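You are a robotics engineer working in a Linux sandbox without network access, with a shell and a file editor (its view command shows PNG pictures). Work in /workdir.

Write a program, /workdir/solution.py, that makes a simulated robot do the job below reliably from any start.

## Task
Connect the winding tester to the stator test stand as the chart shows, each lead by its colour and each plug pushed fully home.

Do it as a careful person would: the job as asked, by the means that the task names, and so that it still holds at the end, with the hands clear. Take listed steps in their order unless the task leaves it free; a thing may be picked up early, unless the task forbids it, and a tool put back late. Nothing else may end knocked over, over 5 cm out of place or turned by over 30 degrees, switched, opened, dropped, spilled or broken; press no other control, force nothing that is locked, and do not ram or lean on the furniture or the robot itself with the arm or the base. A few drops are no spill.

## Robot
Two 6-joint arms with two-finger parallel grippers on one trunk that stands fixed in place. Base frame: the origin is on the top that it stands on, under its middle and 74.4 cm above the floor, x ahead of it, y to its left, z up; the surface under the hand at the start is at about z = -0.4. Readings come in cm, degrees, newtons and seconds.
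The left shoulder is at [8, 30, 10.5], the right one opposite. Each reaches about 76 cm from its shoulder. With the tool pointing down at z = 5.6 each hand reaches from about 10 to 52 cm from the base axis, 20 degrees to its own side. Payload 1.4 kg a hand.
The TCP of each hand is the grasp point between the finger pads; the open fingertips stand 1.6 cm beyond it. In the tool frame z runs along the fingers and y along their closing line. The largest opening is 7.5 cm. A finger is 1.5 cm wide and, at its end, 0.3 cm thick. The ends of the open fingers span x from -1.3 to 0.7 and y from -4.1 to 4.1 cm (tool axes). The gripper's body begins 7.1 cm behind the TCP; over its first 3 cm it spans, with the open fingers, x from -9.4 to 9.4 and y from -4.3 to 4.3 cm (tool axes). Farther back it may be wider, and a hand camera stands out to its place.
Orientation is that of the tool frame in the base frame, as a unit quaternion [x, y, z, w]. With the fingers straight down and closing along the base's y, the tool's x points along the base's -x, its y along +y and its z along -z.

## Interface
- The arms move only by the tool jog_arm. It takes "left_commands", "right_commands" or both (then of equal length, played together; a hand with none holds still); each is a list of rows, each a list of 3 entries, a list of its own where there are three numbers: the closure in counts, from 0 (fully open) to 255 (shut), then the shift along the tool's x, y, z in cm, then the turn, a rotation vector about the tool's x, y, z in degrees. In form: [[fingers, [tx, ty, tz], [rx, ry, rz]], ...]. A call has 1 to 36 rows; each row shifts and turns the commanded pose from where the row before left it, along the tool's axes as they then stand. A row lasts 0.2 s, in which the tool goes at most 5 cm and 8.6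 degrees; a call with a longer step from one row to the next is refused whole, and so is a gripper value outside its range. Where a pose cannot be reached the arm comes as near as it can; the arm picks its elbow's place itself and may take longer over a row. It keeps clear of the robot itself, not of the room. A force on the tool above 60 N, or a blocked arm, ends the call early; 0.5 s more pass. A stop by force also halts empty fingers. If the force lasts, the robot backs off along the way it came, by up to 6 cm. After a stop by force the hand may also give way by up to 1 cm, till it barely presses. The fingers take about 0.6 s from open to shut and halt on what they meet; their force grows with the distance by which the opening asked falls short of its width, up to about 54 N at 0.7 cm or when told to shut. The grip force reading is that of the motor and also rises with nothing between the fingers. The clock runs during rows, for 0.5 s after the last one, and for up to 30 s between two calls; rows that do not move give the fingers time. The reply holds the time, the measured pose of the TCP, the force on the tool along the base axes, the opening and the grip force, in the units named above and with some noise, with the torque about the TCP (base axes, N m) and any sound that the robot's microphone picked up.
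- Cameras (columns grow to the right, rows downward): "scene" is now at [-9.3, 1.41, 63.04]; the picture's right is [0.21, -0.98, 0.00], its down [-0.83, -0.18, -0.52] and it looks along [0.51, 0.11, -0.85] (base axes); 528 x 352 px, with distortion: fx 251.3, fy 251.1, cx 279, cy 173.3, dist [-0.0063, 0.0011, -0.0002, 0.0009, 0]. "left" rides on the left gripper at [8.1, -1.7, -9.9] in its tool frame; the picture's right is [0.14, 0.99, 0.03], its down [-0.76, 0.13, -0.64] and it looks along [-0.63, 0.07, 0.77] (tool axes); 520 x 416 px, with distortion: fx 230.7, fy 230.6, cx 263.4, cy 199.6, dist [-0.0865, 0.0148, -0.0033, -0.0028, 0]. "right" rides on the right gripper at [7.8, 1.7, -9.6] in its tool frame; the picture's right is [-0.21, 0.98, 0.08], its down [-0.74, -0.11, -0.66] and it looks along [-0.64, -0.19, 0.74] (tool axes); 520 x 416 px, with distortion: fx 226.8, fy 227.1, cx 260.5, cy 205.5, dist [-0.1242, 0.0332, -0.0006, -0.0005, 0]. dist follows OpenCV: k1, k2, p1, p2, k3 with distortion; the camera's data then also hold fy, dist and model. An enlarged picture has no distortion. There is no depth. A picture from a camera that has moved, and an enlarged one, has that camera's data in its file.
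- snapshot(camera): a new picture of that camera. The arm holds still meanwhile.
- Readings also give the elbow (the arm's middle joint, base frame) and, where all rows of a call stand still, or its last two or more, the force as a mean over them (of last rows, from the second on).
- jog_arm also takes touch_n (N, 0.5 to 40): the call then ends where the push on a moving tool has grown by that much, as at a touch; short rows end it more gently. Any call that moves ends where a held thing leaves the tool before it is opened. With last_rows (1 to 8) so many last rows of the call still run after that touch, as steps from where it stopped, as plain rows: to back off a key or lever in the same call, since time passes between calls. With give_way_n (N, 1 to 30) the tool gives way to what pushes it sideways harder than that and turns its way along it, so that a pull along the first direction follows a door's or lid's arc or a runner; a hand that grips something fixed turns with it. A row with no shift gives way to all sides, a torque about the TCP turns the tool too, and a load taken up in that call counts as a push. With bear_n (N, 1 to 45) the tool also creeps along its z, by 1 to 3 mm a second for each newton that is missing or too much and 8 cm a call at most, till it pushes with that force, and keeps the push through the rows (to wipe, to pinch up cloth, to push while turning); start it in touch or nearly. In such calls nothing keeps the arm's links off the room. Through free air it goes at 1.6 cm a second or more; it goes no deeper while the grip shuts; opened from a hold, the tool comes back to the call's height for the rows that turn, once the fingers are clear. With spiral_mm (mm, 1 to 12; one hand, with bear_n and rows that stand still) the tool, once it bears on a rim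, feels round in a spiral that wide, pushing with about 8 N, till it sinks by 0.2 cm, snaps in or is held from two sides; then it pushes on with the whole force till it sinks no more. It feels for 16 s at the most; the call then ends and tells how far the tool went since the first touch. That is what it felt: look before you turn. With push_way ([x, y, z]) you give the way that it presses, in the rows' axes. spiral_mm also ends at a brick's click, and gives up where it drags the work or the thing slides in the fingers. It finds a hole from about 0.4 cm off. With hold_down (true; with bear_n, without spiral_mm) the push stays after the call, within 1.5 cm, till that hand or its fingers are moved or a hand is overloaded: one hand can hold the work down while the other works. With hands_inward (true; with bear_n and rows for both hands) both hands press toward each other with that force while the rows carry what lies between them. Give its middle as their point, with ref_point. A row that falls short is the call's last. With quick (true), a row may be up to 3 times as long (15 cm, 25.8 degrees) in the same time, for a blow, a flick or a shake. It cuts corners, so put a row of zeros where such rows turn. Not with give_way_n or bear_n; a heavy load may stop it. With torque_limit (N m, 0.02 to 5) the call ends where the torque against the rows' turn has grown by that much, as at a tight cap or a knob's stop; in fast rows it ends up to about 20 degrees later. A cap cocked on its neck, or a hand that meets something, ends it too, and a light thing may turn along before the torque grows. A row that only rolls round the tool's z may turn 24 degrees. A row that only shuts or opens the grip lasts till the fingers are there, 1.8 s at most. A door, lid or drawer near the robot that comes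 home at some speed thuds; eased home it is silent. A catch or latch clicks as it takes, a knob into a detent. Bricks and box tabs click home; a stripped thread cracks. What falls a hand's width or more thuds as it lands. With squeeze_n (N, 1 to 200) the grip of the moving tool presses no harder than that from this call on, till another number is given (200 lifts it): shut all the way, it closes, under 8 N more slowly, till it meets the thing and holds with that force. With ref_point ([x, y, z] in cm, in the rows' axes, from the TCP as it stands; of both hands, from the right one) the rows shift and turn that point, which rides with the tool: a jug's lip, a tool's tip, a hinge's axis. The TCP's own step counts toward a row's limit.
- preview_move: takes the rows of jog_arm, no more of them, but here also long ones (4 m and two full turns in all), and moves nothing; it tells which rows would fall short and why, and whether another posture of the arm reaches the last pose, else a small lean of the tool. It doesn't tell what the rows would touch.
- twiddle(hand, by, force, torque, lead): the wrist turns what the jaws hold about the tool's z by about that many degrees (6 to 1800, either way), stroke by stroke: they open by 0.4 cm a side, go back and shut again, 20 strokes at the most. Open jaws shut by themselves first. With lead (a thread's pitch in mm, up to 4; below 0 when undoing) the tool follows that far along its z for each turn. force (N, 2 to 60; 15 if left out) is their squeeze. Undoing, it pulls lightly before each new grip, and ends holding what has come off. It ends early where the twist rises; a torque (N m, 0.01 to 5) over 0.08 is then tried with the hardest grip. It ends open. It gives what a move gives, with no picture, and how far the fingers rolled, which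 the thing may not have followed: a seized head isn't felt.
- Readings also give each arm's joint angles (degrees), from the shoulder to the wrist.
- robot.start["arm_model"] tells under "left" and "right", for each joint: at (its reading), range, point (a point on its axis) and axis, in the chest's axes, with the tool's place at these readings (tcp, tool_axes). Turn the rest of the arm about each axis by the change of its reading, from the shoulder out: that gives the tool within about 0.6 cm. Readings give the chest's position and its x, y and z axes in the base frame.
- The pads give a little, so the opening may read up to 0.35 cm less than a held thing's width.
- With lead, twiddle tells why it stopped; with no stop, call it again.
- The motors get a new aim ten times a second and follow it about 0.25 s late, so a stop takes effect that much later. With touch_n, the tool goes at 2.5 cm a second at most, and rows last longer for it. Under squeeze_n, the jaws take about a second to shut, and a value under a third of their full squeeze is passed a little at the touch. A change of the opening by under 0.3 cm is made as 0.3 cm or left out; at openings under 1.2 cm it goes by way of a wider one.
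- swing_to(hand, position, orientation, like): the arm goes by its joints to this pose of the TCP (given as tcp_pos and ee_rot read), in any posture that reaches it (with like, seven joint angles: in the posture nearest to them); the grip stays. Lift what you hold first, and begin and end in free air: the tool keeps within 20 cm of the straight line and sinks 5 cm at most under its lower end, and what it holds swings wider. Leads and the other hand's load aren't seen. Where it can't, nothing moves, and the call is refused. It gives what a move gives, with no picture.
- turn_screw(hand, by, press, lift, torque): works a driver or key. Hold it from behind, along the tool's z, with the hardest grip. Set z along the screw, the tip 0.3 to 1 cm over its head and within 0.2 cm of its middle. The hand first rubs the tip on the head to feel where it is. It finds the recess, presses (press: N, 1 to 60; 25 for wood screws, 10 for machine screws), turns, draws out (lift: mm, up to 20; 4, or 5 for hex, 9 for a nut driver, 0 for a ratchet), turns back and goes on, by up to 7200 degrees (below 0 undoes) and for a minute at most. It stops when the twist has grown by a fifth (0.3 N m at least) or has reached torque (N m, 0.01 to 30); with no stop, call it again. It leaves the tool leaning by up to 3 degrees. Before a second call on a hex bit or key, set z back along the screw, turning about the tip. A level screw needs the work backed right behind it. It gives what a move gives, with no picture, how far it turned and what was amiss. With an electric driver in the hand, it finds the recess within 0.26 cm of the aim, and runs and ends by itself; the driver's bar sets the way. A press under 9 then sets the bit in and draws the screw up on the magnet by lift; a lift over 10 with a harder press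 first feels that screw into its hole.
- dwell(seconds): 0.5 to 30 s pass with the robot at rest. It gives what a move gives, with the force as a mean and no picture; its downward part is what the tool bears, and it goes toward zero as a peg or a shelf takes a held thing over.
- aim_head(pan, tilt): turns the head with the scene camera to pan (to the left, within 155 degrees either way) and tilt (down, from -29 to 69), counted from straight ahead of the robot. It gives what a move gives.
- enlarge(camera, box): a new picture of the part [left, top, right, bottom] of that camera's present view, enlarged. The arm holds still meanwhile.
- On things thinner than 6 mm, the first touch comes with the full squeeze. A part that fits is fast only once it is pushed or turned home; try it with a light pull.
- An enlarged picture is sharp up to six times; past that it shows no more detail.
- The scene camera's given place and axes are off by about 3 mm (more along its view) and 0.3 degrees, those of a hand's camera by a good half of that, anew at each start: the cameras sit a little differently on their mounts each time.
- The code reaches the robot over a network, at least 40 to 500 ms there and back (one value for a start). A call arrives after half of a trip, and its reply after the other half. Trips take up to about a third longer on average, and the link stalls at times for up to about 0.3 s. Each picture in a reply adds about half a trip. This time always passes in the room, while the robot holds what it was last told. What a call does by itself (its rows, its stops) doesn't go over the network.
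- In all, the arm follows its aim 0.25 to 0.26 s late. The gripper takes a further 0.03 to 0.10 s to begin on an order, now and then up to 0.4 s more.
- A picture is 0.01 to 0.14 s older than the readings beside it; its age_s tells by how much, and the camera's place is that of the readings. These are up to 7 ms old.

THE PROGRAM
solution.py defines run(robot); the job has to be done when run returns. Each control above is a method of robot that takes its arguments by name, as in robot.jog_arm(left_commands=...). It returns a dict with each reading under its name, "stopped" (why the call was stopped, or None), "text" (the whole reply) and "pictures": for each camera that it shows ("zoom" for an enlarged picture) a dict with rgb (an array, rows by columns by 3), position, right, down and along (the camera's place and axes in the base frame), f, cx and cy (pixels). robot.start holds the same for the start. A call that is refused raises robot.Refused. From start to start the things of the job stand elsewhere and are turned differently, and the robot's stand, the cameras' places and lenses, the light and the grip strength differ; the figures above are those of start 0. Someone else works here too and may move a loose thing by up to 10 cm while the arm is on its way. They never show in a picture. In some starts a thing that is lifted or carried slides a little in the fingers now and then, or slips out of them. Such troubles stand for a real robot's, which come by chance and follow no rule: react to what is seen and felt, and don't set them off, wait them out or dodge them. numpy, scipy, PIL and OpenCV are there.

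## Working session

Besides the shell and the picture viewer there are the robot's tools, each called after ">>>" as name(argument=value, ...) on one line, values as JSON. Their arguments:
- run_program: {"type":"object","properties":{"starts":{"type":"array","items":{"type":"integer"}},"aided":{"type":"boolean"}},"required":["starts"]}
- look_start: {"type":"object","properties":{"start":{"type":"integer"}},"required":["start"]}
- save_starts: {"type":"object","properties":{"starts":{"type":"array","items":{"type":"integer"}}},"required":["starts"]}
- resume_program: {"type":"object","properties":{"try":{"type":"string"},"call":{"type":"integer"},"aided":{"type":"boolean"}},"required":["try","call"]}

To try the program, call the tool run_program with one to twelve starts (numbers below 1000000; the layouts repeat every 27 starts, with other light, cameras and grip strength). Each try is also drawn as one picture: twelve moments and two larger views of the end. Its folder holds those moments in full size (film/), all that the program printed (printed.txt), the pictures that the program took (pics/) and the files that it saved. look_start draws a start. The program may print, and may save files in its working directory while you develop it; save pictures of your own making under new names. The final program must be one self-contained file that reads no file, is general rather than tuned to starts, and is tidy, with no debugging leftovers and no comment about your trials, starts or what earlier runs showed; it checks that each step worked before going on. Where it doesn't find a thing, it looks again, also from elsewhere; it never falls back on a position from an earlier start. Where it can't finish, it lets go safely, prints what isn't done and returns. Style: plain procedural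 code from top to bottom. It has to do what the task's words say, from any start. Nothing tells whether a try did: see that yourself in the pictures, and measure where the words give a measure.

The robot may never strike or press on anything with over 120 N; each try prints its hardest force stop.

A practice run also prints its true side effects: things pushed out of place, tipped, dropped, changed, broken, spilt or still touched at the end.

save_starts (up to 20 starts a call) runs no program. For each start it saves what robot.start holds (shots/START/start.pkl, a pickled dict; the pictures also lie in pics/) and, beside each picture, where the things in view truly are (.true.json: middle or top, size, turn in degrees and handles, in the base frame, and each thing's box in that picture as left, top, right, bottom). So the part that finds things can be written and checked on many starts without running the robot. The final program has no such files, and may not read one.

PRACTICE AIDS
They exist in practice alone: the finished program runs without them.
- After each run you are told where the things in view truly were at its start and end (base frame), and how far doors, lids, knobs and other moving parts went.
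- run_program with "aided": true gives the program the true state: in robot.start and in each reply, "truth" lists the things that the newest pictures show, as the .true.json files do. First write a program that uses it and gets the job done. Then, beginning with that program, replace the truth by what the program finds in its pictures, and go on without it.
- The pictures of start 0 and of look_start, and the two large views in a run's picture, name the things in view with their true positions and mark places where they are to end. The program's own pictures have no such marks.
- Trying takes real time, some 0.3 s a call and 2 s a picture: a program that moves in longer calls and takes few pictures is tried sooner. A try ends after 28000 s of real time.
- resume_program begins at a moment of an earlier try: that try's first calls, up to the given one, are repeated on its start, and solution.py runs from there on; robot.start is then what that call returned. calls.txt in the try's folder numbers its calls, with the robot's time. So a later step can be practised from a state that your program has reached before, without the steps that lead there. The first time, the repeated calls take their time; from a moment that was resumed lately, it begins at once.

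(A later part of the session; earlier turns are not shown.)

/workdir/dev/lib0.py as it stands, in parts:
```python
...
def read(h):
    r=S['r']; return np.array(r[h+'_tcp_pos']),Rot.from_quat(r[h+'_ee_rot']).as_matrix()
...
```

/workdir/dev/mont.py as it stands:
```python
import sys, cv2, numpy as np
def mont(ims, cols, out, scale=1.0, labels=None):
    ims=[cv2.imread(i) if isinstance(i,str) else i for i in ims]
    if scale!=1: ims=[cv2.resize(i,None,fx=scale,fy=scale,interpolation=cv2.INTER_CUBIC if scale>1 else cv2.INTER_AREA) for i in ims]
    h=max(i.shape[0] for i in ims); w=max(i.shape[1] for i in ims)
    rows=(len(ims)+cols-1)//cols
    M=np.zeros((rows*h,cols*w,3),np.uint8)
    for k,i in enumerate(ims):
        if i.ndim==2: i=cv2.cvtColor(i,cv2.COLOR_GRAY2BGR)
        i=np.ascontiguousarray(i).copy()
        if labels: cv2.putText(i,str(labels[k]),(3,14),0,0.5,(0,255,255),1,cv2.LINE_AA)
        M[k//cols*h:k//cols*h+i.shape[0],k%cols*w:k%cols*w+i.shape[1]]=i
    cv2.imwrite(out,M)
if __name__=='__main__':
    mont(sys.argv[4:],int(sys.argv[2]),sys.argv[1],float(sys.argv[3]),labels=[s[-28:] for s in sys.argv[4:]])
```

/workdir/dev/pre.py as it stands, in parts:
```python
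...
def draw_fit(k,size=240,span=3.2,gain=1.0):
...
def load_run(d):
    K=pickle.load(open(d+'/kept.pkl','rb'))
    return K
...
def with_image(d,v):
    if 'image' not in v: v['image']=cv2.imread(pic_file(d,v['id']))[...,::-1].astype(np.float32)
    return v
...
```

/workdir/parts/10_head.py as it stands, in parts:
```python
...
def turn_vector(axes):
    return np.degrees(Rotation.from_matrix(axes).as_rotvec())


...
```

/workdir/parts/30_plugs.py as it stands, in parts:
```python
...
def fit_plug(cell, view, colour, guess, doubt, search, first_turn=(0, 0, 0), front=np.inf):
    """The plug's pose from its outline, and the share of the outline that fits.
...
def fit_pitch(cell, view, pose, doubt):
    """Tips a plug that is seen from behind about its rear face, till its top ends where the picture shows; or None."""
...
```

```bash
cd /workdir && cat parts/20_panels.py parts/30_plugs.py parts/50_looking.py; cat dev/lg.sh dev/f.sh; cat dev/build.py
```

```text
# ---------------------------------------------------------------- the two panels
# A panel's frame lies at its middle socket: x into the device, y to the left, z up.

def socket_places(device):
    return np.outer(np.arange(2, -3, -1) * SOCKET_PITCH * device["scale"], [0, 1, 0])


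def panel_pose(cell, x, y, yaw, scale):
    return np.array([x, y, cell["table"] + SOCKET_HEIGHT * scale]), turn([0, 0, yaw])


def find_socket_rows(cell, views):
    """Rough poses of the devices, from rows of five evenly spaced discs."""
    height = cell["table"] + SOCKET_HEIGHT
    image, seen = table_map(views, height)
    image = np.log(blur(image, 0.8) + 12)
    steps = np.array([np.roll(image, np.round(5.0 * way).astype(int), (0, 1))
                      - np.roll(image, np.round(11.0 * way).astype(int), (0, 1)) for way in circle(12)])
    mean = steps.mean(0)
    contrast = np.linalg.norm(mean, axis=-1)
    spread = np.sort(np.linalg.norm(steps - mean, axis=-1), axis=0)[:10].mean(0)
    score = contrast / (contrast + 3 * spread + 0.15) * seen
    peaks = (score == ndimage.maximum_filter(score, 15)) & (score > 0.42)
    spots = map_points(height)[peaks]
    near = ndimage.maximum_filter(score, 3)
    found = {}
    for first, last in itertools.permutations(spots, 2):
        across = first - last
        scale = np.linalg.norm(across) / (4 * SOCKET_PITCH)
        if not 0.85 < scale < 1.1 or abs(across[0]) > 1.2 * across[1]:
            continue
        pixels = map_pixels(np.linspace(first, last, 5))
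        scores = np.sort(sample(near, pixels))
        kind = "stand" if sample(mean, pixels).mean() > 0 else "tester"
        if scores[1] > 0.42 and scores.mean() > found.get(kind, {"score": 0})["score"]:
            middle = (first + last) / 2
            found[kind] = {"kind": kind, "score": scores.mean(), "scale": scale, "plugged": {}, "slides_at": np.inf,
                           "pose": panel_pose(cell, middle[0], middle[1], heading(across) - 90, scale)}
    return found


def panel_grid(device, margin=0.0):
    """Points of the panel's face in its own frame, as the rows and columns of a picture."""
    half = round(DEVICE_WIDTH / 2 * device["scale"] * PRINT_RES)
    top = round((PANEL_HEIGHT[device["kind"]] - SOCKET_HEIGHT) * device["scale"] * PRINT_RES)
    bottom = round(SOCKET_HEIGHT * device["scale"] * PRINT_RES)
    extra = round(margin * PRINT_RES)
    z, y = np.mgrid[top + extra:-bottom - extra - 1:-1, half + extra:-half - extra - 1:-1] / PRINT_RES
    return np.stack([np.zeros_like(y), y, z], -1)


def panel_pixels(grid, points):
    return (grid[0, 0, 1:] - np.asarray(points)[..., 1:]) * PRINT_RES


def disc_centre(image, guess, radius):
    """Centre of the disc whose rim lies about that far from the guess, and how unround it is."""
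    ways = circle(48)
    radii = np.arange(0.62 * radius, 1.38 * radius, 0.5)
    profile = sample(image, guess + ways[:, None] * radii[:, None])
    slope = np.linalg.norm(np.gradient(profile, axis=1), axis=-1)
    best = slope[:, 1:-1].argmax(1) + 1
    each = np.arange(len(ways))
    rim = ways * (radii[best] + 0.5 * peak_offset(*(slope[each, best + k] for k in (-1, 0, 1))))[:, None]
    fit = least_squares(lambda c: np.linalg.norm(rim - c[:2], axis=1) - c[2], [0, 0, radius],
                        loss="cauchy", f_scale=0.7)
    return guess + fit.x[:2], np.median(np.abs(fit.fun))


def measure_panel(cell, device, view):
    """Refines a device's pose in a close picture and keeps its print. False if it doesn't fit."""
    for _ in range(3):
        grid = panel_grid(device)
        image = blur(resample(view, place(device["pose"], grid))[0], 1.0)
        discs = [disc_centre(image, guess, DISC_RADIUS * device["scale"] * PRINT_RES)
                 for guess in panel_pixels(grid, socket_places(device))]
        centres = np.array([np.r_[0, grid[0, 0, 1:] - centre / PRINT_RES] for centre, _ in discs])
        seen = project(view, place(device["pose"], centres))

        def misfit(guess):
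            sockets = place(panel_pose(cell, *guess), socket_places({"scale": guess[3]}))
            return (project(view, sockets) - seen).ravel()

        fit = least_squares(misfit, [*device["pose"][0][:2], heading(device["pose"][1][:, 0]), device["scale"]])
        device.update(pose=panel_pose(cell, *fit.x), scale=fit.x[3])
    grid = panel_grid(device)
    image, inside = resample(view, place(device["pose"], grid))
    note("panel", device["kind"], fit.x, np.abs(fit.fun).max(), max(d[1] for d in discs))  #DBG
    if np.abs(fit.fun).max() > 1.0 or max(unround for _, unround in discs) > 0.8:
        return False
    sockets = panel_pixels(grid, socket_places(device)).round().astype(int)
    allowed = np.zeros(image.shape[:2], np.uint8)
    allowed[22:-22, 22:-22] = inside[22:-22, 22:-22] > 16
    for socket in sockets:
        cv2.circle(allowed, socket.tolist(), 24, 0, -1)
    corners = cv2.goodFeaturesToTrack(blur(image.mean(-1), 1.5), 70, 0.02, 13, mask=allowed, blockSize=15)
    marks = [(*socket, 22) for socket in sockets] + [(*corner, 14) for corner in corners[:, 0].astype(int)]
    device.update(print=image, marks=marks)
    return True


def match_scores(image, device, mark, reach):
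    """Correlation of one patch of the print with a picture of the panel that has a margin of reach."""
    column, row, half = mark
    rows, columns = device["print"].shape[:2]
    top, bottom = max(row - half, 0), min(row + half + 1, rows)
    left, right = max(column - half, 0), min(column + half + 1, columns)
    return cv2.matchTemplate(image[top:bottom + 2 * reach, left:right + 2 * reach],
                             blur(device["print"], 1.0)[top:bottom, left:right], cv2.TM_CCOEFF_NORMED)


def match_marks(device, view, camera, reach):
    """For each mark of the print: its place on the panel and its correlation round where it should show."""
    image, inside = resample({**view, "pose": camera}, panel_grid(device, reach / PRINT_RES))
    image[inside < 0] = image.mean((0, 1))
    image = blur(image, 1.0) + np.indices(image.shape).sum(0).astype(np.float32) % 2
    grid = panel_grid(device)
    return (np.array([grid[row, column] for column, row, _ in device["marks"]]),
            np.array([match_scores(image, device, mark, reach) for mark in device["marks"]]))


def fit_camera(view, camera, expected, points, shifts, noise):
    """The camera pose that explains marks seen shifted on the panel, held loosely to the expected one."""
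    seen = project({**view, "pose": camera}, points - np.c_[np.zeros(len(shifts)), shifts] / PRINT_RES)
    per_cm = view["f"][0] / np.linalg.norm(points - camera[0], axis=1, keepdims=True)

    def misfit(change):
        pose = nudge(camera, change)
        error = (project({**view, "pose": pose}, points) - seen) / per_cm / noise
        return np.r_[error.ravel(), gap(expected[0], pose) / expected[1]]

    fit = least_squares(misfit, np.zeros(6), loss="soft_l1")
    fit = least_squares(misfit, fit.x, loss="cauchy", f_scale=1.5)
    return nudge(camera, fit.x), np.linalg.norm(fit.fun[:-6].reshape(-1, 2), axis=1) * noise


def locate_camera(device, view, doubt):
    """Pose of a hand's camera in the panel's frame, found from the print, or None.

    doubt is how many degrees the view's own pose may be off."""
    camera = chain(invert(device["pose"]), view["pose"])
    expected = camera, np.r_[[5.0] * 3, [doubt] * 3]
    reach = 90
    points, scores = match_marks(device, view, camera, reach)
    votes = ndimage.maximum_filter(np.clip(scores - 0.55, 0, 1) ** 2, (1, 7, 7))[:, ::2, ::2]
    spread = -(points - points.mean(0))[:, 1:] * PRINT_RES
    best = 0, None
    for slant, stretch in itertools.product(np.arange(-5, 6) * 0.025, np.arange(-3, 4) * 0.03):
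        shifts = stretch * spread + slant * spread[:, ::-1] * [-1, 1]
        total = sum(np.roll(vote, -np.round(shift[::-1] / 2).astype(int), (0, 1))
                    for vote, shift in zip(votes, shifts))
        if total.max() > best[0]:
            best = total.max(), shifts + 2 * np.array(np.unravel_index(total.argmax(), total.shape))[::-1] - reach
    if best[1] is None:
        return None
    camera, _ = fit_camera(view, camera, expected, points, best[1], 0.5)
    for reach, noise in ((12, 0.08), (6, 0.03), (4, 0.02)):
        points, scores = match_marks(device, view, camera, reach)
        kept, shifts = [], []
        for point, score in zip(points, scores):
            row, column = np.unravel_index(score.argmax(), score.shape)
            if score.max() > 0.78 and 0 < row < 2 * reach and 0 < column < 2 * reach:
                kept.append(point)
                shifts.append([column - reach + peak_offset(*score[row, column - 1:column + 2]),
                               row - reach + peak_offset(*score[row - 1:row + 2, column])])
        if len(kept) < 5:
            return None
        camera, errors = fit_camera(view, camera, expected, np.array(kept), np.array(shifts), noise)
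    good = np.array(kept)[errors < 0.06]
    STAT.update(marks=len(points), kept=len(kept), good=len(good), med=round(float(np.median(errors)), 3))  #DBG
    return camera if len(good) >= max(5, 0.6 * len(kept)) and np.ptp(good[:, 1]) > 3.5 else None


# ---------------------------------------------------------------- the plugs
# A plug's frame lies in the middle of its body: x toward the pin, z up.

def lying_height(cell):
    return cell["table"] + PLUG_HALF[2] * cell["scale"]


def level(pose):
    return pose[0], turn([0, 0, heading(pose[1][:, 0])])


def upright(pose):
    """Like level, but a plug that clearly slopes keeps its slope."""
    slope = -np.degrees(np.arcsin(pose[1][2, 0]))
    return nudge(level(pose), [0, 0, 0, 0, slope * (abs(slope) > 5), 0])


def tints(image):
    """Red over green, blue over green and brightness, all as logarithms."""
    red, green, blue = np.moveaxis(np.log(np.asarray(image, np.float32) + 8), -1, 0)
    return np.stack([red - green, blue - green, np.maximum(red, np.maximum(green, blue))], -1)


def tinged(tint, colour, least):
    """From 0 to 1, how clearly each tint is that colour's, with more than the least share of its strength."""
    wanted = np.array(TINTS[colour], np.float32)
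    share = tint[..., :2] @ wanted / (wanted @ wanted)
    aligned = share * np.linalg.norm(wanted) / (np.linalg.norm(tint[..., :2], axis=-1) + 1e-6)
    return np.clip((share - least) / 0.25, 0, 1) * np.clip((aligned - 0.8) / 0.08, 0, 1)


def likeness(image, colour):
    """From 0 to 1, how much each pixel looks like a lead of that colour."""
    tint = tints(image)
    if colour != "black":
        return tinged(tint, colour, 0.45)
    darker = np.percentile(tint[..., 2], 75) - tint[..., 2]
    return np.clip((darker - 0.45) / 0.3, 0, 1) * np.clip((0.45 - np.linalg.norm(tint[..., :2], axis=-1)) / 0.2, 0, 1)


def plug_stencil(yaw, res):
    """Weights that answer to a plug seen from above: body and tail on, all round it off."""
    x, y = np.mgrid[4.4:-4.41:-1 / res, 4.4:-4.41:-1 / res]
    along, across, _ = np.moveaxis(np.stack([x, y, 0 * x], -1) @ turn([0, 0, yaw]), -1, 0)
    across = np.abs(across)
    parts = [(1.0, (np.abs(along) < 1.4) & (across < 0.55)),
             (-0.7, (np.abs(along) < 1.8) & (np.abs(across - 1.45) < 0.25)),
             (-0.6, (np.abs(along - 2.75) < 0.45) & (across < 0.7)),
             (-0.4, (np.abs(along + 3.1) < 0.5) & (np.abs(across - 1.0) < 0.35)),
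             (0.3, (np.abs(along + 2.9) < 0.7) & (across < 0.17))]
    return sum(weight * part / part.sum() for weight, part in parts).astype(np.float32)


def plug_candidates(shown, height):
    """Likely poses of plugs in a map of one colour, the best first."""
    small = blur(shown, 1.0)[::2, ::2]
    yaws = np.arange(0, 360, 10)
    scores = np.array([cv2.filter2D(small, -1, plug_stencil(yaw, MAP_RES / 2)) for yaw in yaws])
    best = scores.max(0)
    peaks = np.argwhere((best == ndimage.maximum_filter(best, 11)) & (best > 0.55))
    peaks = sorted(map(tuple, peaks), key=lambda peak: -best[peak])
    points = map_points(height)[::2, ::2]
    return [(best[peak], (points[peak], turn([0, 0, yaws[scores[:, peak[0], peak[1]].argmax()]])))
            for peak in peaks]


def plug_cloud(scale):
    """Points on the rounded corners of a plug's body."""
    ways = [way for way in itertools.product((0, 0.3, 0.62, 1), repeat=3) if max(way) == 1]
    corner = PLUG_HALF - PLUG_ROUNDING + PLUG_ROUNDING * unit(ways)
    return scale * np.concatenate([corner * signs for signs in itertools.product((-1, 1), repeat=3)])


def outline(view, pose, cloud):
    """Points of a convex body that lie on its outline in the picture, and the outward normals there."""
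    pixels = project(view, place(pose, cloud))
    hull = cv2.convexHull(pixels.astype(np.float32), returnPoints=False).ravel()
    hull = np.r_[hull, hull[0]]
    sides = np.diff(pixels[hull], axis=0)
    along = np.r_[0, np.cumsum(np.linalg.norm(sides, axis=1))]
    spots = (np.arange(96) + 0.5) / 96 * along[-1]
    points = np.stack([np.interp(spots, along, values) for values in cloud[hull].T], -1)
    return points, unit(sides[np.searchsorted(along, spots) - 1][:, ::-1] * [1, -1])


def fill(view, points):
    """The pixels that the hull of these points covers."""
    mask = np.zeros(view["image"].shape[:2], np.float32)
    return cv2.fillConvexPoly(mask, cv2.convexHull(project(view, points).round().astype(np.int32)), 1.0)


def find_edges(view, shown, pixels, normals, reach, width):
    """Where the colour ends along each normal, and how clearly."""
    steps = np.arange(-reach - width, reach + width, 0.5)
    spots = pixels[:, None] + normals[:, None] * steps[:, None]
    window = np.r_[np.ones(round(2 * width)), 0, -np.ones(round(2 * width))] / round(2 * width)
    drop = ndimage.correlate1d(sample(shown, spots), window, axis=1)
    slope = np.linalg.norm(ndimage.gaussian_filter1d(sample(view["image"], spots), 1.6, axis=1, order=1), axis=-1)
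    score = np.clip(drop, 0, 1) ** 2 * np.sqrt(slope) * np.clip(1.2 - 0.5 * np.abs(steps) / reach, 0, 1)
    best = np.clip((score * (np.abs(steps) <= reach)).argmax(1), 3, len(steps) - 4)
    each = np.arange(len(pixels))
    best += np.argmax([slope[each, best + k] for k in range(-2, 3)], axis=0) - 2
    return steps[best] + 0.5 * peak_offset(*(slope[each, best + k] for k in (-1, 0, 1))), drop[each, best]


def edge_likeness(view, colour, per_cm, rim, pale):
    """Like likeness, for close views.

    With pale, a face also counts that is only faintly tinged against the rim round the plug; without, only a vivid one.
    Black is told from its soft shadow by being darker than what lies next to it."""
    tint = tints(blur(view["image"], max(1.0, 0.02 * per_cm)))
    if colour == "black":
        grey = np.clip((0.5 - np.linalg.norm(tint[..., :2], axis=-1)) / 0.2, 0, 1)
        return 0.5 + 0.5 * np.minimum(np.tanh((blur(tint[..., 2], 0.15 * per_cm) - tint[..., 2]) / 0.08), grey)
    shown = tinged(tint, colour, 0.45)
    lead, ground = tint[shown > 0.5], tint[(rim > 0) & (shown < 0.5)]
    if pale and len(ground):
        return 0.4 * shown + 0.6 * tinged(tint - np.median(ground, axis=0), colour, 0.1)
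    if not pale and len(lead):
        vivid = np.percentile(np.linalg.norm(lead[:, :2], axis=1), 80) / np.linalg.norm(TINTS[colour])
        return tinged(tint, colour, max(0.45, float(vivid) / 2))
    return shown


def fit_plug(cell, view, colour, guess, doubt, search, first_turn=(0, 0, 0), front=np.inf):
    """The plug's pose from its outline, and the share of the outline that fits.

    doubt tells how far the guess may be off along and about its own axes;
    the plug is sought up to search cm from it. The outline counts up to x = front.
    Seen from behind, the long faces mirror the room, so that only the rear face counts."""
    cloud = whole = plug_cloud(cell["scale"])
    if unit(guess[0] - view["pose"][0]) @ guess[1][:, 0] > 0.945:
        cloud = whole[whole[:, 0] < 0]
    per_cm = view["f"][0] / ((guess[0] - view["pose"][0]) @ view["pose"][1][:, 2])
    change = np.r_[0.0, 0.0, 0.0, first_turn]
    body, hull, around = (fill(view, place(nudge(guess, change), points))
                          for points in (cloud, whole, whole + 0.3 * np.sign(whole)))
    if per_cm < 0 or body.sum() < (0.8 * per_cm) ** 2:
        return guess, 0.0
    rim = around - hull
    shown = edge_likeness(view, colour, per_cm, rim, cloud is whole)
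    if colour == "black":
        soft = blur(body, 0.1 * per_cm)
        body, rim = body * (1 - soft), soft * (1 - body)
    left, top, wide, high = cv2.boundingRect(around.astype(np.uint8))
    stencil = (body / body.sum() - 0.7 * rim / max(rim.sum(), 1))[top:top + high, left:left + wide]
    far = round(search * per_cm)
    area = np.pad(shown, far)[top:top + high + 2 * far, left:left + wide + 2 * far]
    away = np.hypot(*np.mgrid[-far:far + 1, -far:far + 1]) / far
    shift = np.array(cv2.minMaxLoc(cv2.matchTemplate(area, stencil, cv2.TM_CCORR) - 0.1 * away ** 2)[3]) - far
    for reach in (None, 0.35, 0.2, 0.12, 0.08):
        points, normals = outline(view, nudge(guess, change), cloud)
        pixels = project(view, place(nudge(guess, change), points))
        if reach is None:
            offsets, clear, noise = normals @ shift, np.ones(len(points)), 0.3
        else:
            offsets, clear = find_edges(view, shown, pixels, normals, max(reach * per_cm, 2), max(0.1 * per_cm, 2))
            noise = max(reach / 4, 0.5 / per_cm)
        weight = np.clip((clear - 0.12) / 0.25, 0, 1) * (points[:, 0] < front)

        def errors(change):
            moved = project(view, place(nudge(guess, change), points)) - pixels
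            return ((moved * normals).sum(1) - offsets) / per_cm / noise

        def misfit(change):
            error = errors(change)
            return np.r_[0.5 * weight * np.sign(error) * np.sqrt(np.log1p(error ** 2)), change / doubt]

        change = least_squares(misfit, change, x_scale=[0.1, 0.1, 0.1, 3, 3, 3], max_nfev=15).x
    keep("fit", view=view, colour=colour, guess=guess, doubt=doubt, search=search, scale=cell["scale"], pose=nudge(guess, change), edges=pixels + normals * offsets[:, None], weight=weight)  #DBG
    return nudge(guess, change), np.mean(weight * (np.abs(errors(change)) < 2))


def fit_pitch(cell, view, pose, doubt):
    """Tips a plug that is seen from behind about its rear face, till its top ends where the picture shows; or None."""
    pitches = np.arange(-9, 9.01, 0.1)
    rear = np.array([(PLUG_ROUNDING - PLUG_HALF[0]) * cell["scale"], 0, 0])
    poses = [chain(nudge(pose, [*rear, 0, -pitch, 0]), (-rear, np.eye(3))) for pitch in pitches]
    edge = np.outer(np.linspace(-0.3, 0.3, 25), [0, 1, 0]) + PLUG_HALF[2] * cell["scale"] * UP
    pixels = project(view, [place(each, edge - rear) for each in poses])
    start = project(view, place(pose, edge + rear))
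    beyond = (pixels - start)[:, 0] @ unit(pixels[-1, 0] - pixels[0, 0]) > 0.3 * np.linalg.norm(start[-1] - start[0])
    slope = np.linalg.norm(np.median(ndimage.gaussian_filter1d(
        np.log(sample(view["image"], pixels) + 20), 2.0, axis=0, order=1), axis=1), axis=1) * beyond
    earlier = np.maximum.accumulate(np.r_[np.zeros(8), slope[:-8]])
    score = slope / (earlier + 0.004) * np.exp(-0.5 * (pitches / doubt) ** 2)
    best = (score * (slope == ndimage.maximum_filter1d(slope, 9))).argmax()
    note("pitch", pitches[best], score[best], slope[best] * 100)  #DBG
    amend(pose=poses[best] if score[best] > 1.0 else pose)  #DBG
    return poses[best] if score[best] > 1.0 else None


# ---------------------------------------------------------------- looking

def snapshot(cell, camera):
    view = as_view(cell["robot"].snapshot(camera=camera)["pictures"][camera])
    view["id"] = STAT["pics"]  #DBG
    if camera in HANDS:
        view["pose"] = chain(tool_pose(cell, camera), cell[camera]["mount"])
    cell["lenses"][camera] = view
    return view


def turn_head(cell, pan, tilt):
    cell["robot"].aim_head(pan=pan, tilt=tilt)
    snapshot(cell, "scene")


def close_up(cell, camera, point, span):
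    """An enlarged picture that shows span cm from side to side round a point."""
    lens = cell["lenses"][camera]
    if camera in HANDS:
        lens = {**lens, "pose": chain(tool_pose(cell, camera), cell[camera]["mount"])}
    size = np.array(lens["image"].shape[1::-1])
    depth = max((point - lens["pose"][0]) @ lens["pose"][1][:, 2], 1.0)
    box = np.ceil(size * np.clip(span * lens["f"][0] / depth / size[0], 1 / 6, 0.9))
    corner = np.clip(project(lens, point) - box / 2, 0, size - box).round()
    reply = cell["robot"].enlarge(camera=camera, box=np.r_[corner, corner + box].astype(int).tolist())
    view = as_view(reply["pictures"]["zoom"])
    view["id"] = STAT["pics"]  #DBG
    return {**view, "pose": lens["pose"]}


def scan_bench(cell):
    """Enlarged pictures of the head camera that together show the whole work place."""
    return [close_up(cell, "scene", np.array([x, y, cell["table"]]), 52) for x in (43, 19) for y in (32, 0, -32)]


def survey_devices(cell):
    """Finds both devices in the head camera's pictures. False if one is missing."""
    found = {}
    for pose in 2 * HEAD_POSES:
        turn_head(cell, *pose)
        for kind, device in find_socket_rows(cell, scan_bench(cell)).items():
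            if measure_panel(cell, device, close_up(cell, "scene", device["pose"][0] + UP, 31)):
                found[kind] = device
        if len(found) == len(PANEL_HEIGHT):
            cell.update(devices=found, scale=np.mean([device["scale"] for device in found.values()]))
            return True
    return False


def follow_device(cell, device):
    """Finds a device again, also if it has been moved. Gives a close view in its panel's frame, or None."""
    for shift in sorted(itertools.product((0, -5, 5, -10, 10), repeat=2), key=np.linalg.norm):
        guess = shifted(device["pose"], [*shift, 0])
        view = close_up(cell, "scene", guess[0] + UP, 31)
        camera = locate_camera({**device, "pose": guess}, view, 2.0)
        if camera:
            sockets = socket_places(device)
            seen = project({**view, "pose": camera}, sockets)

            def misfit(spot):
                return (project(view, place(panel_pose(cell, *spot, device["scale"]), sockets)) - seen).ravel()

            spot = least_squares(misfit, [*guess[0][:2], heading(guess[1][:, 0])]).x
            note("follow", device["kind"], shift, spot, STAT)  #DBG
            device["pose"] = panel_pose(cell, *spot, device["scale"])
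            return {**view, "pose": chain(invert(device["pose"]), view["pose"])}
    note("follow FAILED", device["kind"])  #DBG
    return None


def behind_something(cell, point):
    """Whether the head camera sees a device or the robot on its way to this point."""
    eye = cell["lenses"]["scene"]["pose"][0]
    return room_at(cell, point + np.outer(np.linspace(0, 0.25, 30), eye - point)).min() < -0.2


def map_leads(cell):
    """Maps where each colour shows on the bench, up to a lead's length to either side of the devices."""
    image, seen = table_map(scan_bench(cell), lying_height(cell))
    middle = np.mean([device["pose"][0] for device in cell["devices"].values()], axis=0)
    seen &= np.abs(map_points(0) - middle)[..., 1] < CABLE_LENGTH
    cell["maps"] = {colour: likeness(blur(image, 1.0), colour) * seen for colour in COLOURS}
    keep_map(image)  #DBG


def lead_patches(cell, colour):
    """Where a lead shows on the map. Small dark patches, and those that hug another lead, are shadows."""
    if colour != "black":
        return cell["maps"][colour] > 0.5
    beside = ndimage.binary_dilation(np.any([lead_patches(cell, name) for name in TINTS], axis=0), iterations=2)
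    patches, _ = ndimage.label(ndimage.binary_opening((cell["maps"]["black"] > 0.8) & ~beside, np.ones((2, 2))))
    return (patches > 0) & (np.bincount(patches.ravel())[patches] > 1.5 * MAP_RES ** 2)


def room_on_bench(cell, colour):
    """A map of how far it is to the nearest lead of another colour."""
    own = ndimage.binary_dilation(lead_patches(cell, colour), iterations=2)
    others = np.any([lead_patches(cell, name) for name in COLOURS if name != colour], axis=0)
    return ndimage.distance_transform_edt(own | ~others).astype(np.float32) / MAP_RES


def likely_plugs(cell, colour):
    return [(score, pose) for score, pose in plug_candidates(cell["maps"][colour], lying_height(cell))
            if not behind_something(cell, pose[0])]


def loose_plugs(cell, colour, count):
    """Poses of up to count plugs of a colour that lie on the bench."""
    found = []
    for score, guess in likely_plugs(cell, colour)[:6]:
        if sum(merit > 1.7 for merit, _ in found) == count:
            break
        view = close_up(cell, "scene", guess[0], 20)
        pose, quality = fit_plug(cell, view, colour, guess, [0.5, 0.5, 0.02, 3, 3, 10], 0.6)
        note("candidate", colour, pose[0], heading(pose[1][:, 0]), score, quality)  #DBG
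        found.append((score + quality, level(pose)))
    return [pose for merit, pose in sorted(found, key=lambda each: -each[0])[:count] if merit > 1.3]


def seek_plugs(cell, colour, count):
    """Like loose_plugs, but turns the head and looks again till a plug shows."""
    plugs = loose_plugs(cell, colour, count)
    if plugs:
        return plugs
    for pose in HEAD_POSES[::-1]:
        note("!! seek", colour)  #DBG
        turn_head(cell, *pose)
        map_leads(cell)
        plugs = loose_plugs(cell, colour, count)
        if plugs:
            turn_head(cell, *HEAD_POSES[0])
            break
    return plugs


def sight_panel(cell, hand, device):
    """The panel's pose as this hand's camera sees it, or None."""
    view = snapshot(cell, hand)
    camera = locate_camera(device, view, 1.0)
    if not camera: note("NO PANEL", STAT)  #DBG
    return camera and chain(view["pose"], invert(camera))


def calibrate(cell, hand):
    """Shows the panels to the hand's camera from several sides, to learn where the hand truly is."""
    arm = cell[hand]
    arm["opening"] = FULL_OPENING
    far, near = sorted(cell["devices"].values(), key=lambda device: SIDE[hand] * device["pose"][0][1])
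    for device, back, aside, up, yaw, tilt in ((near, 11, 0, 9, 0, 20), (near, 10, 6, 5, -25, 25), (near, 7, 0, 4, 0, 38),
                                               (near, 10, -6, 5, 25, 25), (far, 9, 5, 6, -25, 38)):
        pose = np.array([-back, SIDE[hand] * aside, up]), hand_axes(SIDE[hand] * yaw, tilt)
        if travel(cell, hand, chain(device["pose"], pose)):
            camera = locate_camera(device, snapshot(cell, hand), 1.5 if arm["sightings"] else 5.0)
            note("sighting", hand, camera is not None, STAT)  #DBG
            if camera:
                add_sighting(cell, hand, chain(device["pose"], camera))
    return len(arm["sightings"]) > 1


#!/bin/bash
# lg.sh run from to [extra exclusion]
awk -F'[[ ]' -v a=$2 -v b=$3 '{if ($0 ~ /^\[[0-9]+ /) c=$2+0} c>=a && c<=b' runs/$1/log.txt | grep -vE "so far|drive|settle|travel|arm fit|sighting|follow t|follow s${4:+|$4}" | sed -E 's/  +/ /g; s/np.float64//g; s/array//g' | cut -c1-170
#!/bin/bash
awk -F'[[ ]' -v a=$2 -v b=$3 '{if ($0 ~ /^\[[0-9]+ /) c=$2+0} c>=a && c<=b' runs/$1/log.txt | grep -vE "settle|hold |hands|seat|follow [ts]${4:+|$4}" | sed -E 's/  +/ /g; s/np.float64//g; s/ [0-9]+s\]/]/; s/\. / /g' | cut -c1-170
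import sys,glob
# build.py [final | dev] [file.py ...] ["python line" ...]
args=sys.argv[1:]
s=''.join(open(f).read() for f in sorted(glob.glob('/workdir/parts/*.py')))
if 'final' in args: s=''.join(l for l in s.splitlines(True) if not l.rstrip().endswith('#DBG')).rstrip()+'\n'
else:
    s+=''.join(open(f).read() for f in args if f.endswith('.py'))
    s+=open('/workdir/dev/prelude.py').read()
    s+=''.join(a+'\n' for a in args if '=' in a)
compile(s,'solution.py','exec'); open('/workdir/solution.py','w').write(s); print(args,len(s.splitlines()),'lines')
```

```bash
cd /workdir && cp -r parts /tmp/parts_029; for s in 2 6 8 9 10 12; do grep -h -E "pivot|held |pitch|== PLUG|SETBACK" runs/029_start$s/*log* 2>/dev/null | awk '/pivot/{n=4} n>0{print; n--}' | cut -c1-170 | head -400 > /tmp/pv_$s.txt; done; ls runs/029_start6 | head; head -50 /tmp/pv_6.txt
```

```text
calls.txt
cell_100.pkl
cell_1061.pkl
cell_1134.pkl
cell_1174.pkl
cell_1282.pkl
cell_168.pkl
cell_218.pkl
cell_275.pkl
cell_375.pkl
[84 97s] pivot -13.79 13.54 pad [ 0.01  0.06 -0.36] grip 3.90 1.33
[87 100s] held blue [-0.13  0.08 -0.06] 0.62 [ 0.49 -0.08 -0.31]
[87 100s] pitch 2.60 0.49 0.55
[91 105s] SETBACK blue
[239 326s] pivot -0.00 16.02 pad [ 0.04  0.07 -0.09] grip 4.60 1.33
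[242 329s] held blue [ 0.35 -0.09  0.13] 0.65 [-0.06  0.09 -0.24]
[242 329s] pitch -0.20 0.55 0.47
[246 334s] SETBACK blue
[397 549s] pivot -27.56 13.92 pad [-0.08  0.02 -0.32] grip 4.00 1.33
[400 552s] held red [-0.38  0.08  0.04] 0.49 [ 0.73 -0.08 -0.37]
[400 552s] pitch -4.80 0.87 0.71
[404 557s] SETBACK red
[545 764s] pivot 13.65 24.93 pad [-0.09 -0.1  -0.18] grip 4.70 1.33
[548 766s] held green [ 0.07 -0.05  0.08] 0.84 [ 0.2   0.05 -0.27]
[548 766s] pitch 3.30 8.69 14.74
[556 773s] held green [ 0.02  0.02 -0.  ] 0.84 [ 0.21  0.03 -0.29]
[657 926s] pivot -27.53 12.52 pad [-0.09  0.17 -0.3 ] grip 4.30 1.33
[660 928s] held green [-0.3   0.08  0.09] 0.67 [ 0.74 -0.08 -0.41]
[660 928s] pitch -4.10 0.92 0.62
[664 934s] SETBACK green
[972 1359s] pivot 14.33 25.24 pad [-0.07  0.09 -0.24] grip 3.50 1.33
[975 1361s] held black [ 0.31 -0.09 -0.16] 0.45 [ 0.19  0.09 -0.06]
[975 1361s] pitch -5.50 0.95 5.03
[981 1367s] held black [-0.4   0.16  0.34] 0.54 [ 0.6  -0.07 -0.4 ]
[1158 1657s] pivot 13.76 35.97 pad [0.06 0.22 0.13] grip 4.20 1.33
[1161 1660s] held yellow [ 0.03 -0.01  0.37] 0.70 [ 0.24  0.01 -0.26]
[1161 1660s] pitch 3.40 0.52 0.77
[1165 1666s] SETBACK yellow
[1197 1708s] pivot 13.60 35.58 pad [0.12 0.02 0.09] grip 4.00 1.33
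[1200 1711s] held yellow [ 0.18 -0.03  0.35] 0.75 [ 0.13  0.03 -0.26]
[1200 1711s] pitch 7.50 1.36 11.63
[1207 1718s] held yellow [ 0.17 -0.04 -0.06] 0.64 [ 0.06  0.07 -0.26]
```

```bash
cd /workdir && cat dev/fits.py; cat /tmp/pv_9.txt /tmp/pv_12.txt /tmp/pv_8.txt /tmp/pv_2.txt | grep -B3 SETBACK | grep -v "^--" | sed -E 's/ +/ /g' | cut -c1-110
```

```text
exec(open('/workdir/dev/pre.py').read())
# fits.py cols size run:lo-hi ... [expr]
cols,size=int(sys.argv[1]),int(sys.argv[2]); ims=[];labs=[]
def refit(k):
    if not os.environ.get('REFIT'): return k
    p,q=fit_plug({'scale':k['scale']},k['view'],k['colour'],k['guess'],k['doubt'],k['search'])
    if unit(p[0]-k['view']['pose'][0])@p[1][:,0]>.945: fit_pitch({'scale':k['scale']},k['view'],p,4)
    return dict(KEPT[-1],call=k['call'],q=f"{q:.2f} {chain(invert(k['guess']),p)[0]}")
ex=[a for a in sys.argv[3:] if "k[" in a]
for a in sys.argv[3:]:
    if a in ex: continue
    r,rng=a.split(':')
    for d in sorted(glob.glob('runs/'+r)):
        KK=load_run(d)
        for part in rng.split(','):
            lo,hi=map(int,(part.split('-')*2)[:2] if '-' not in part else part.split('-'))
            for k in KK:
                if k['kind']=='fit' and lo<=k['call']<=hi and all(eval(e) for e in ex):
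                    with_image(d,k['view']); k=refit(k); ims.append(draw_fit(k,size,2.2,.7)); labs.append(f"{d.split('start')[1]}:{k['call']} {k.get('q','')}")
mont(ims,cols,'view/m1.png',1,labs)
[81 98s] pivot -14.01 20.89 pad [-0.1 -0.1 0.11] grip 4.50 1.36
[84 100s] held blue [0.52 0.39 0.18] 0.69 [-0.06 -0.39 -0.08]
[84 100s] pitch 8.50 0.89 11.86
[88 106s] SETBACK blue
[311 453s] pivot 41.36 14.23 pad [ 0.02 0.01 -0.11] grip 3.80 1.36
[314 456s] held blue [ 0.54 -0.14 -0.28] 0.69 [-1.43 0.14 0.17]
[314 456s] pitch 2.00 8.25 13.82
[318 462s] SETBACK blue
[1159 1718s] pivot 15.02 39.83 pad [ 0.31 -0.33 -0.04] grip 4.40 1.36
[1162 1720s] held red [ 0.14 -0.02 0.12] 0.75 [ 0.19 0.02 -0.18]
[1162 1720s] pitch -0.70 0.82 0.96
[1166 1726s] SETBACK red
[172 244s] pivot -0.49 31.71 pad [-0.26 0.1 -0.07] grip 4.00 1.28
[175 247s] held blue [ 0.37 -0.03 0.03] 0.63 [ 0.08 0.03 -0.09]
[175 247s] pitch 3.50 0.71 2.37
[179 253s] SETBACK blue
[208 293s] pivot 13.02 19.58 pad [-0.31 -0.23 -0.06] grip 3.10 1.28
[211 296s] held blue [ 0.2 -0.09 -0.04] 0.57 [-0.51 0.1 -0.01]
[211 296s] pitch -0.90 0.58 0.61
[215 303s] SETBACK blue
[547 774s] pivot -0.59 34.79 pad [-0.15 0.19 -0.14] grip 4.20 1.28
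[550 777s] held red [ 0.41 -0.04 -0.06] 0.67 [ 0. 0.04 -0.07]
[550 777s] pitch 1.90 0.71 1.06
[554 783s] SETBACK red
[583 823s] pivot 13.07 17.63 pad [-0.44 0.17 -0.15] grip 2.40 1.30
[586 826s] held red [ 0.49 -0.07 -0.02] 0.79 [-0.25 0.07 -0.1 ]
[586 826s] pitch 1.50 0.92 1.24
[590 832s] SETBACK red
[205 293s] pivot 13.48 41.22 pad [-0.05 0.04 -0.21] grip 5.20 1.38
[208 296s] held blue [ 0.51 -0.02 0.05] 0.68 [-0.58 0.02 -0.26]
[208 296s] pitch 1.20 0.85 0.73
[212 302s] SETBACK blue
[567 826s] pivot 13.24 42.94 pad [-0.1 -0.24 -0.12] grip 4.50 1.38
[570 828s] held green [ 0.05 -0.05 0.2 ] 0.71 [ 0.28 0.05 -0.31]
[570 828s] pitch 6.60 0.90 4.56
[574 834s] SETBACK green
[957 1673s] pivot -0.48 18.03 pad [-0.23 0.21 0.24] grip 4.50 1.31
[960 1676s] held yellow [0.38 0.07 0.21] 0.81 [-0.06 -0.07 0.04]
[960 1676s] pitch -3.00 0.90 0.91
[964 1683s] SETBACK yellow
```

```bash
cd /workdir && python3 dev/fits.py 5 330 029_start6:87-87 029_start6:242-242 029_start6:400-400 029_start6:548-548 029_start6:660-660 029_start6:975-975 029_start6:1161-1161 029_start6:1200-1200 029_start6:1207-1207 029_start6:556-556
```

```text
(no output)
```

View /workdir/view/m1.png

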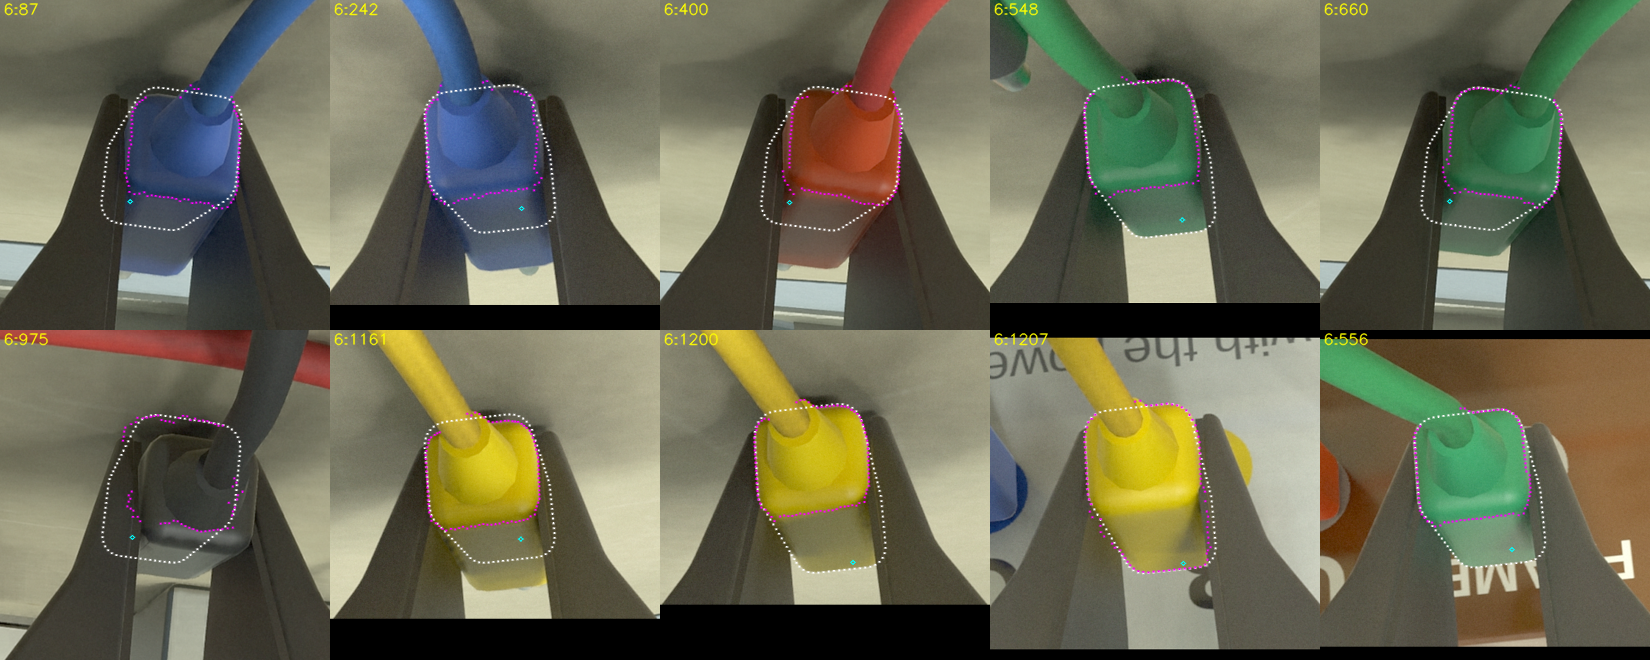

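```bash
cd /workdir && cat dev/pre.py | head -60; dev/f.sh 029_start6 76 88; dev/f.sh 029_start6 236 243;  dev/f.sh 029_start6 1155 1162
```

```text
import pickle,sys,json,os,glob,time
sys.path.insert(0,'/workdir/dev')
import numpy as np, cv2
from mont import mont
np.set_printoptions(precision=2,suppress=True,linewidth=200)
STAT={}; VERB=[True]; KEPT=[]
def note(*a):
    if VERB[0]: print(*a)
def keep(kind,**k): KEPT.append(dict(k,kind=kind))
for f in sorted(glob.glob('/workdir/parts/*.py')): exec(compile(open(f).read(),f,'exec'))
def bgr(im): return np.ascontiguousarray(np.clip(im,0,255).astype(np.uint8)[...,::-1])
def draw_fit(k,size=240,span=3.2,gain=1.0):
    v=k['view']; c=project(v,k['pose'][0]); per=v['f'][0]/((k['pose'][0]-v['pose'][0])@v['pose'][1][:,2]); z=size/(2*span*per)
    M=np.array([[z,0,size/2-z*c[0]],[0,z,size/2-z*c[1]]])
    im=bgr(255*(np.clip(cv2.warpAffine(v['image'],M,(size,size),flags=cv2.INTER_CUBIC),0,255)/255)**gain); T=lambda p:tuple(((np.asarray(p)*z+M[:,2])*16).round().astype(int).tolist())
    pts,_=outline(v,k['pose'],plug_cloud(k['scale']))
    for p in project(v,place(k['pose'],pts)): cv2.circle(im,T(p),8,(255,255,255),-1,cv2.LINE_AA,4)
    for p,w in zip(k['edges'],k['weight']):
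        if w>.3: cv2.circle(im,T(p),8,(255,0,255),-1,cv2.LINE_AA,4)
    cv2.circle(im,T(project(v,place(k['pose'],[(PLUG_HALF[0]+PIN_LENGTH)*k['scale'],0,0]))),32,(255,255,0),1,cv2.LINE_AA,4)
    return im
def load_run(d):
    K=pickle.load(open(d+'/kept.pkl','rb'))
    return K
def pic_file(d,i):
    return sorted([f for f in glob.glob(d+'/pics/*.png') if not os.path.basename(f).startswith('000_')],key=lambda f:int(os.path.basename(f).split('_')[0]))[i-1+int(os.environ.get('OFF',0))]
def with_image(d,v):
    if 'image' not in v: v['image']=cv2.imread(pic_file(d,v['id']))[...,::-1].astype(np.float32)
    return v
def keep_map(image): pass
def checkpoint(cell): pass
def amend(**k): KEPT[-1].update(k)
[76] drive l 3 q [ 4 19 106 55 74 91.] lead [ 0.21 -1.02 -1.19 1.23 -0 0 ] tcp [39.52, 18.48, 4.34] F [-1.1, 0.4, -2.6] w 1.26
[77] drive l 2 q [ 4 17 102 61 74 91.] lead [ 0.17 -0.83 -1.38 1.43 0.01 -0 ] tcp [39.54, 18.45, 7.11] F [-0.1, -0.6, -3.4] w 1.26
[77] spot [38 18 0.2] 60.00 0.61 1.00
[77] travel left 0.93 0 18.63 [38.11 18.19 7.13]
[78] drive l 2 q [ 5 18 100 63 74 87.] lead [ 0.29 1.28 -1.15 0.81 0.36 -1.61] tcp [39.18, 17.99, 7.31] F [-6.2, 1.7, -2.6] w 1.26
[79] drive l 2 q [ 7 21 95 67 74 75.] lead [ 0.32 1.17 -1.03 0.79 0.34 -1.93] tcp [38.57, 17.55, 7.49] F [-6.3, 0.8, -1.7] w 1.22
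[80] drive l 1 q [ 7 23 93 69 74 69.] lead [ 0.39 1.22 -1.09 0.74 0.53 -1.29] tcp [38.15, 17.42, 7.62] F [-6.4, 0.9, -2.0] w 1.22
[81] drive l 4 q [ 7 24 97 64 74 68.] lead [ 0.14 1.23 0.47 -0.81 0.26 -0.21] tcp [37.95, 17.49, 4.9] F [0.5, 0.2, 2.8] w 1.22
[82] drive l 3 q [ 7 26 101 58 74 68.] lead [ 0.1 1.26 0.38 -0.59 0.4 -0.69] tcp [38.04, 17.49, 2.09] F [-1.0, 0.9, 2.5] w 1.22
[83] drive l 3 q [ 7 27 101 58 74 68.] lead [ 0.09 1.08 0.37 -0.31 0.41 -0.59] tcp [38.11, 17.48, 1.97] F [-2.4, 0.0, 3.4] w 1.33
[84] drive l 26 q [ 35 22 109 53 128 98.] lead [-0.62 0.16 1.73 -0.67 -2 -0.69] tcp [37.18, 16.84, 0.39] F [2.2, -6.2, 5.3] w 1.33
[84] pivot -13.79 13.54 pad [ 0.01 0.06 -0.36] grip 3.90 1.33
[85] drive l 4 q [ 35 22 109 53 128 97.] lead [-0.63 0.22 1.64 -0.63 -1.99 -0.6 ] tcp [37.15, 16.85, 0.39] F [2.8, -5.6, 6.3] w 1.26
[85] rel [ 0.16 0 -0.01] 41.27 [2.8, -5.6, 6.3]
[86] drive l 2 q [ 35 22 109 53 128 97.] lead [ 0.12 0.22 0.01 -0 -0.12 0 ] tcp [37.16, 16.83, 0.42] F [-1.5, 0.1, 1.7] w 1.26
[87] held blue [-0.13 0.08 -0.06] 0.62 [ 0.49 -0.08 -0.31]
[87] pitch 2.60 0.49 0.55
[88] drive l 2 q [ 35 22 109 53 128 97.] lead [ 0.19 0.23 -0.02 -0.04 -0 0.01] tcp [37.14, 16.84, 0.43] F [-1.5, 0.5, 1.6] w 1.26
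[236] drive r 4 q [-21 9 113 58 89 68.] lead [ 0.04 1.18 0.26 -0.69 0.26 -0.19] tcp [34.12, -35.89, 4.39] F [0.6, -0.8, 1.7] w 1.26
[237] drive r 3 q [-21 12 117 52 89 68.] lead [ 0.13 1.01 0.75 -1.07 0.34 -0.7 ] tcp [34.04, -35.87, 1.79] F [0.2, -0.7, 1.9] w 1.26
[238] drive r 3 q [-21 12 117 52 89 68.] lead [ 0.12 1 0.56 -0.56 0.34 -0.5 ] tcp [34.12, -35.9, 1.7] F [-0.3, -0.2, 2.4] w 1.33
[239] drive r 22 q [ 4 12 123 50 130 94.] lead [-0.68 0.83 1.3 -0.28 -2.46 -0.56] tcp [33.95, -35.57, 0.51] F [4.3, 4.4, 6.7] w 1.33
[239] pivot -0.00 16.02 pad [ 0.04 0.07 -0.09] grip 4.60 1.33
[240] drive r 4 q [ 4 12 123 50 130 94.] lead [-0.64 0.83 1.3 -0.28 -2.38 -0.16] tcp [33.91, -35.57, 0.5] F [3.6, 4.2, 6.6] w 1.26
[240] rel [0.09 0 0.25] 41.23 [3.6, 4.2, 6.6]
[241] drive r 2 q [ 4 12 123 50 130 93.] lead [-0.01 0.06 0.04 -0.13 -0.2 0.01] tcp [33.94, -35.58, 0.55] F [0.7, 0.4, 1.3] w 1.26
[242] held blue [ 0.35 -0.09 0.13] 0.65 [-0.06 0.09 -0.24]
[242] pitch -0.20 0.55 0.47
[243] drive r 2 q [ 4 12 123 50 130 93.] lead [ 0.05 0.04 0 -0.07 0.02 -0 ] tcp [33.96, -35.56, 0.55] F [2.3, 0.6, 1.0] w 1.26
[1155] drive r 4 q [68 38 69 61 94 21.] lead [-0.4 0.61 0.43 -1.21 0.13 -0.49] tcp [22.08, 11.01, 4.99] F [1.2, 4.2, 1.4] w 1.22
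[1156] drive r 3 q [68 38 76 55 94 21.] lead [-0.58 0.65 0.41 -1.39 0.59 -0.5 ] tcp [22.03, 10.71, 2.17] F [0.8, 3.3, 1.6] w 1.22
[1157] drive r 3 q [68 38 76 54 94 21.] lead [-0.61 0.62 0.33 -0.76 0.6 -0.5 ] tcp [22.09, 10.93, 2.12] F [-0.2, 1.9, 0.9] w 1.33
[1158] drive r 19 q [ 73 21 114 9 107 20.] lead [-0.87 3.24 0.64 2.95 -1.71 0.46] tcp [21.73, 10.67, 0.48] F [-3.6, -6.4, 6.6] w 1.33
[1158] pivot 13.76 35.97 pad [0.06 0.22 0.13] grip 4.20 1.33
[1159] drive r 4 q [ 73 21 114 9 107 20.] lead [-0.83 3.22 0.67 2.95 -1.54 0.37] tcp [21.71, 10.7, 0.47] F [-2.8, -4.5, 6.6] w 1.26
[1159] rel [0.07 0 0.47] 41.24 [-2.8, -4.5, 6.6]
[1160] drive r 3 q [ 74 20 114 9 107 21.] lead [-0.22 0.8 -0.19 -0.03 -0.1 -0.1 ] tcp [21.53, 10.82, 0.6] F [-1.3, -2.6, 1.8] w 1.26
[1161] held yellow [ 0.03 -0.01 0.37] 0.70 [ 0.24 0.01 -0.26]
[1161] pitch 3.40 0.52 0.77
[1162] drive r 2 q [ 74 20 114 9 107 21.] lead [ 0.05 0.62 -0.16 -0.12 0.01 -0 ] tcp [21.51, 10.83, 0.6] F [0.3, -4.6, 0.1] w 1.26
```

```bash
cd /workdir && cat > /tmp/t10.py <<'E'
exec(open('/workdir/dev/pre.py').read())
import inspect
src=open('parts/30_plugs.py').read(); src=src[src.index('def fit_pitch'):].replace('np.arange(-9, 9.01, 0.1)','np.arange(-12, 30, 0.1)')
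exec(src)
VERB[0]=False
ims=[];labs=[]
for s in (2,6,8,9,10,12):
    d=f'runs/029_start{s}'; K=load_run(d); log=open(d+'/log.txt').read()
    piv=[(int(m[1]),float(m[2])) for m in re.finditer(r'\[(\d+) \d+s\] pivot (\S+)',log)]
    out=[]
    for c,t in piv:
        for k in K:
            if k['kind']=='fit' and k['call']==c+3:
                with_image(d,k['view']); cell={'scale':k['scale']}
                p,q=fit_plug(cell,k['view'],k['colour'],k['guess'],k['doubt'],k['search'])
                pp=fit_pitch(cell,k['view'],p,15)
                pit=None if pp is None else round(-turn_vector(p[1].T@pp[1])[1],1)
                out.append(f"{c}{k['colour'][:3]} t{t:.0f} p{pit}")
                if pit is None or abs(pit)>7: ims.append(draw_fit(KEPT[-1],200,2.4,.7)); labs.append(f"{s}:{c} {pit}")
    print(s,' | '.join(out))
mont(ims,8,'view/m1.png',1,labs)
E
python3 /tmp/t10.py
```

```text
2 83blu t0 p-1.9 | 174blu t41 p1.3 | 340gre t13 p4.9 | 537bla t-28 p-6.5 | 957yel t-0 p5.9 | 1060yel t-15 p4.0
6 84blu t-14 p16.0 | 239blu t-0 p13.5 | 397red t-28 p13.4 | 545gre t14 p3.3 | 657gre t-28 p9.1 | 972bla t14 p-5.5 | 1158yel t14 p9.9 | 1197yel t14 p7.5
8 80blu t14 p0.3 | 205blu t13 p9.5 | 242blu t42 p-0.9 | 390red t42 p-2.0 | 567gre t13 p6.6 | 625bla t-1 p-5.6
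9 81blu t-14 p8.8 | 311blu t41 p2.0 | 632gre t42 p-0.8 | 909red t-0 p10.9 | 1159red t15 p8.7
10 83bla t14 p0.4 | 335blu t-14 p-5.7 | 450gre t-0 p-1.4 | 530gre t42 p-1.8 | 1007blu t29 p-0.7
12 83blu t-14 p0.7 | 172blu t-0 p12.8 | 208blu t13 p20.8 | 247blu t13 p2.0 | 547red t-1 p13.4 | 583red t13 p8.7 | 758yel t-14 p-1.1 | 845bla t-1 p3.6
```

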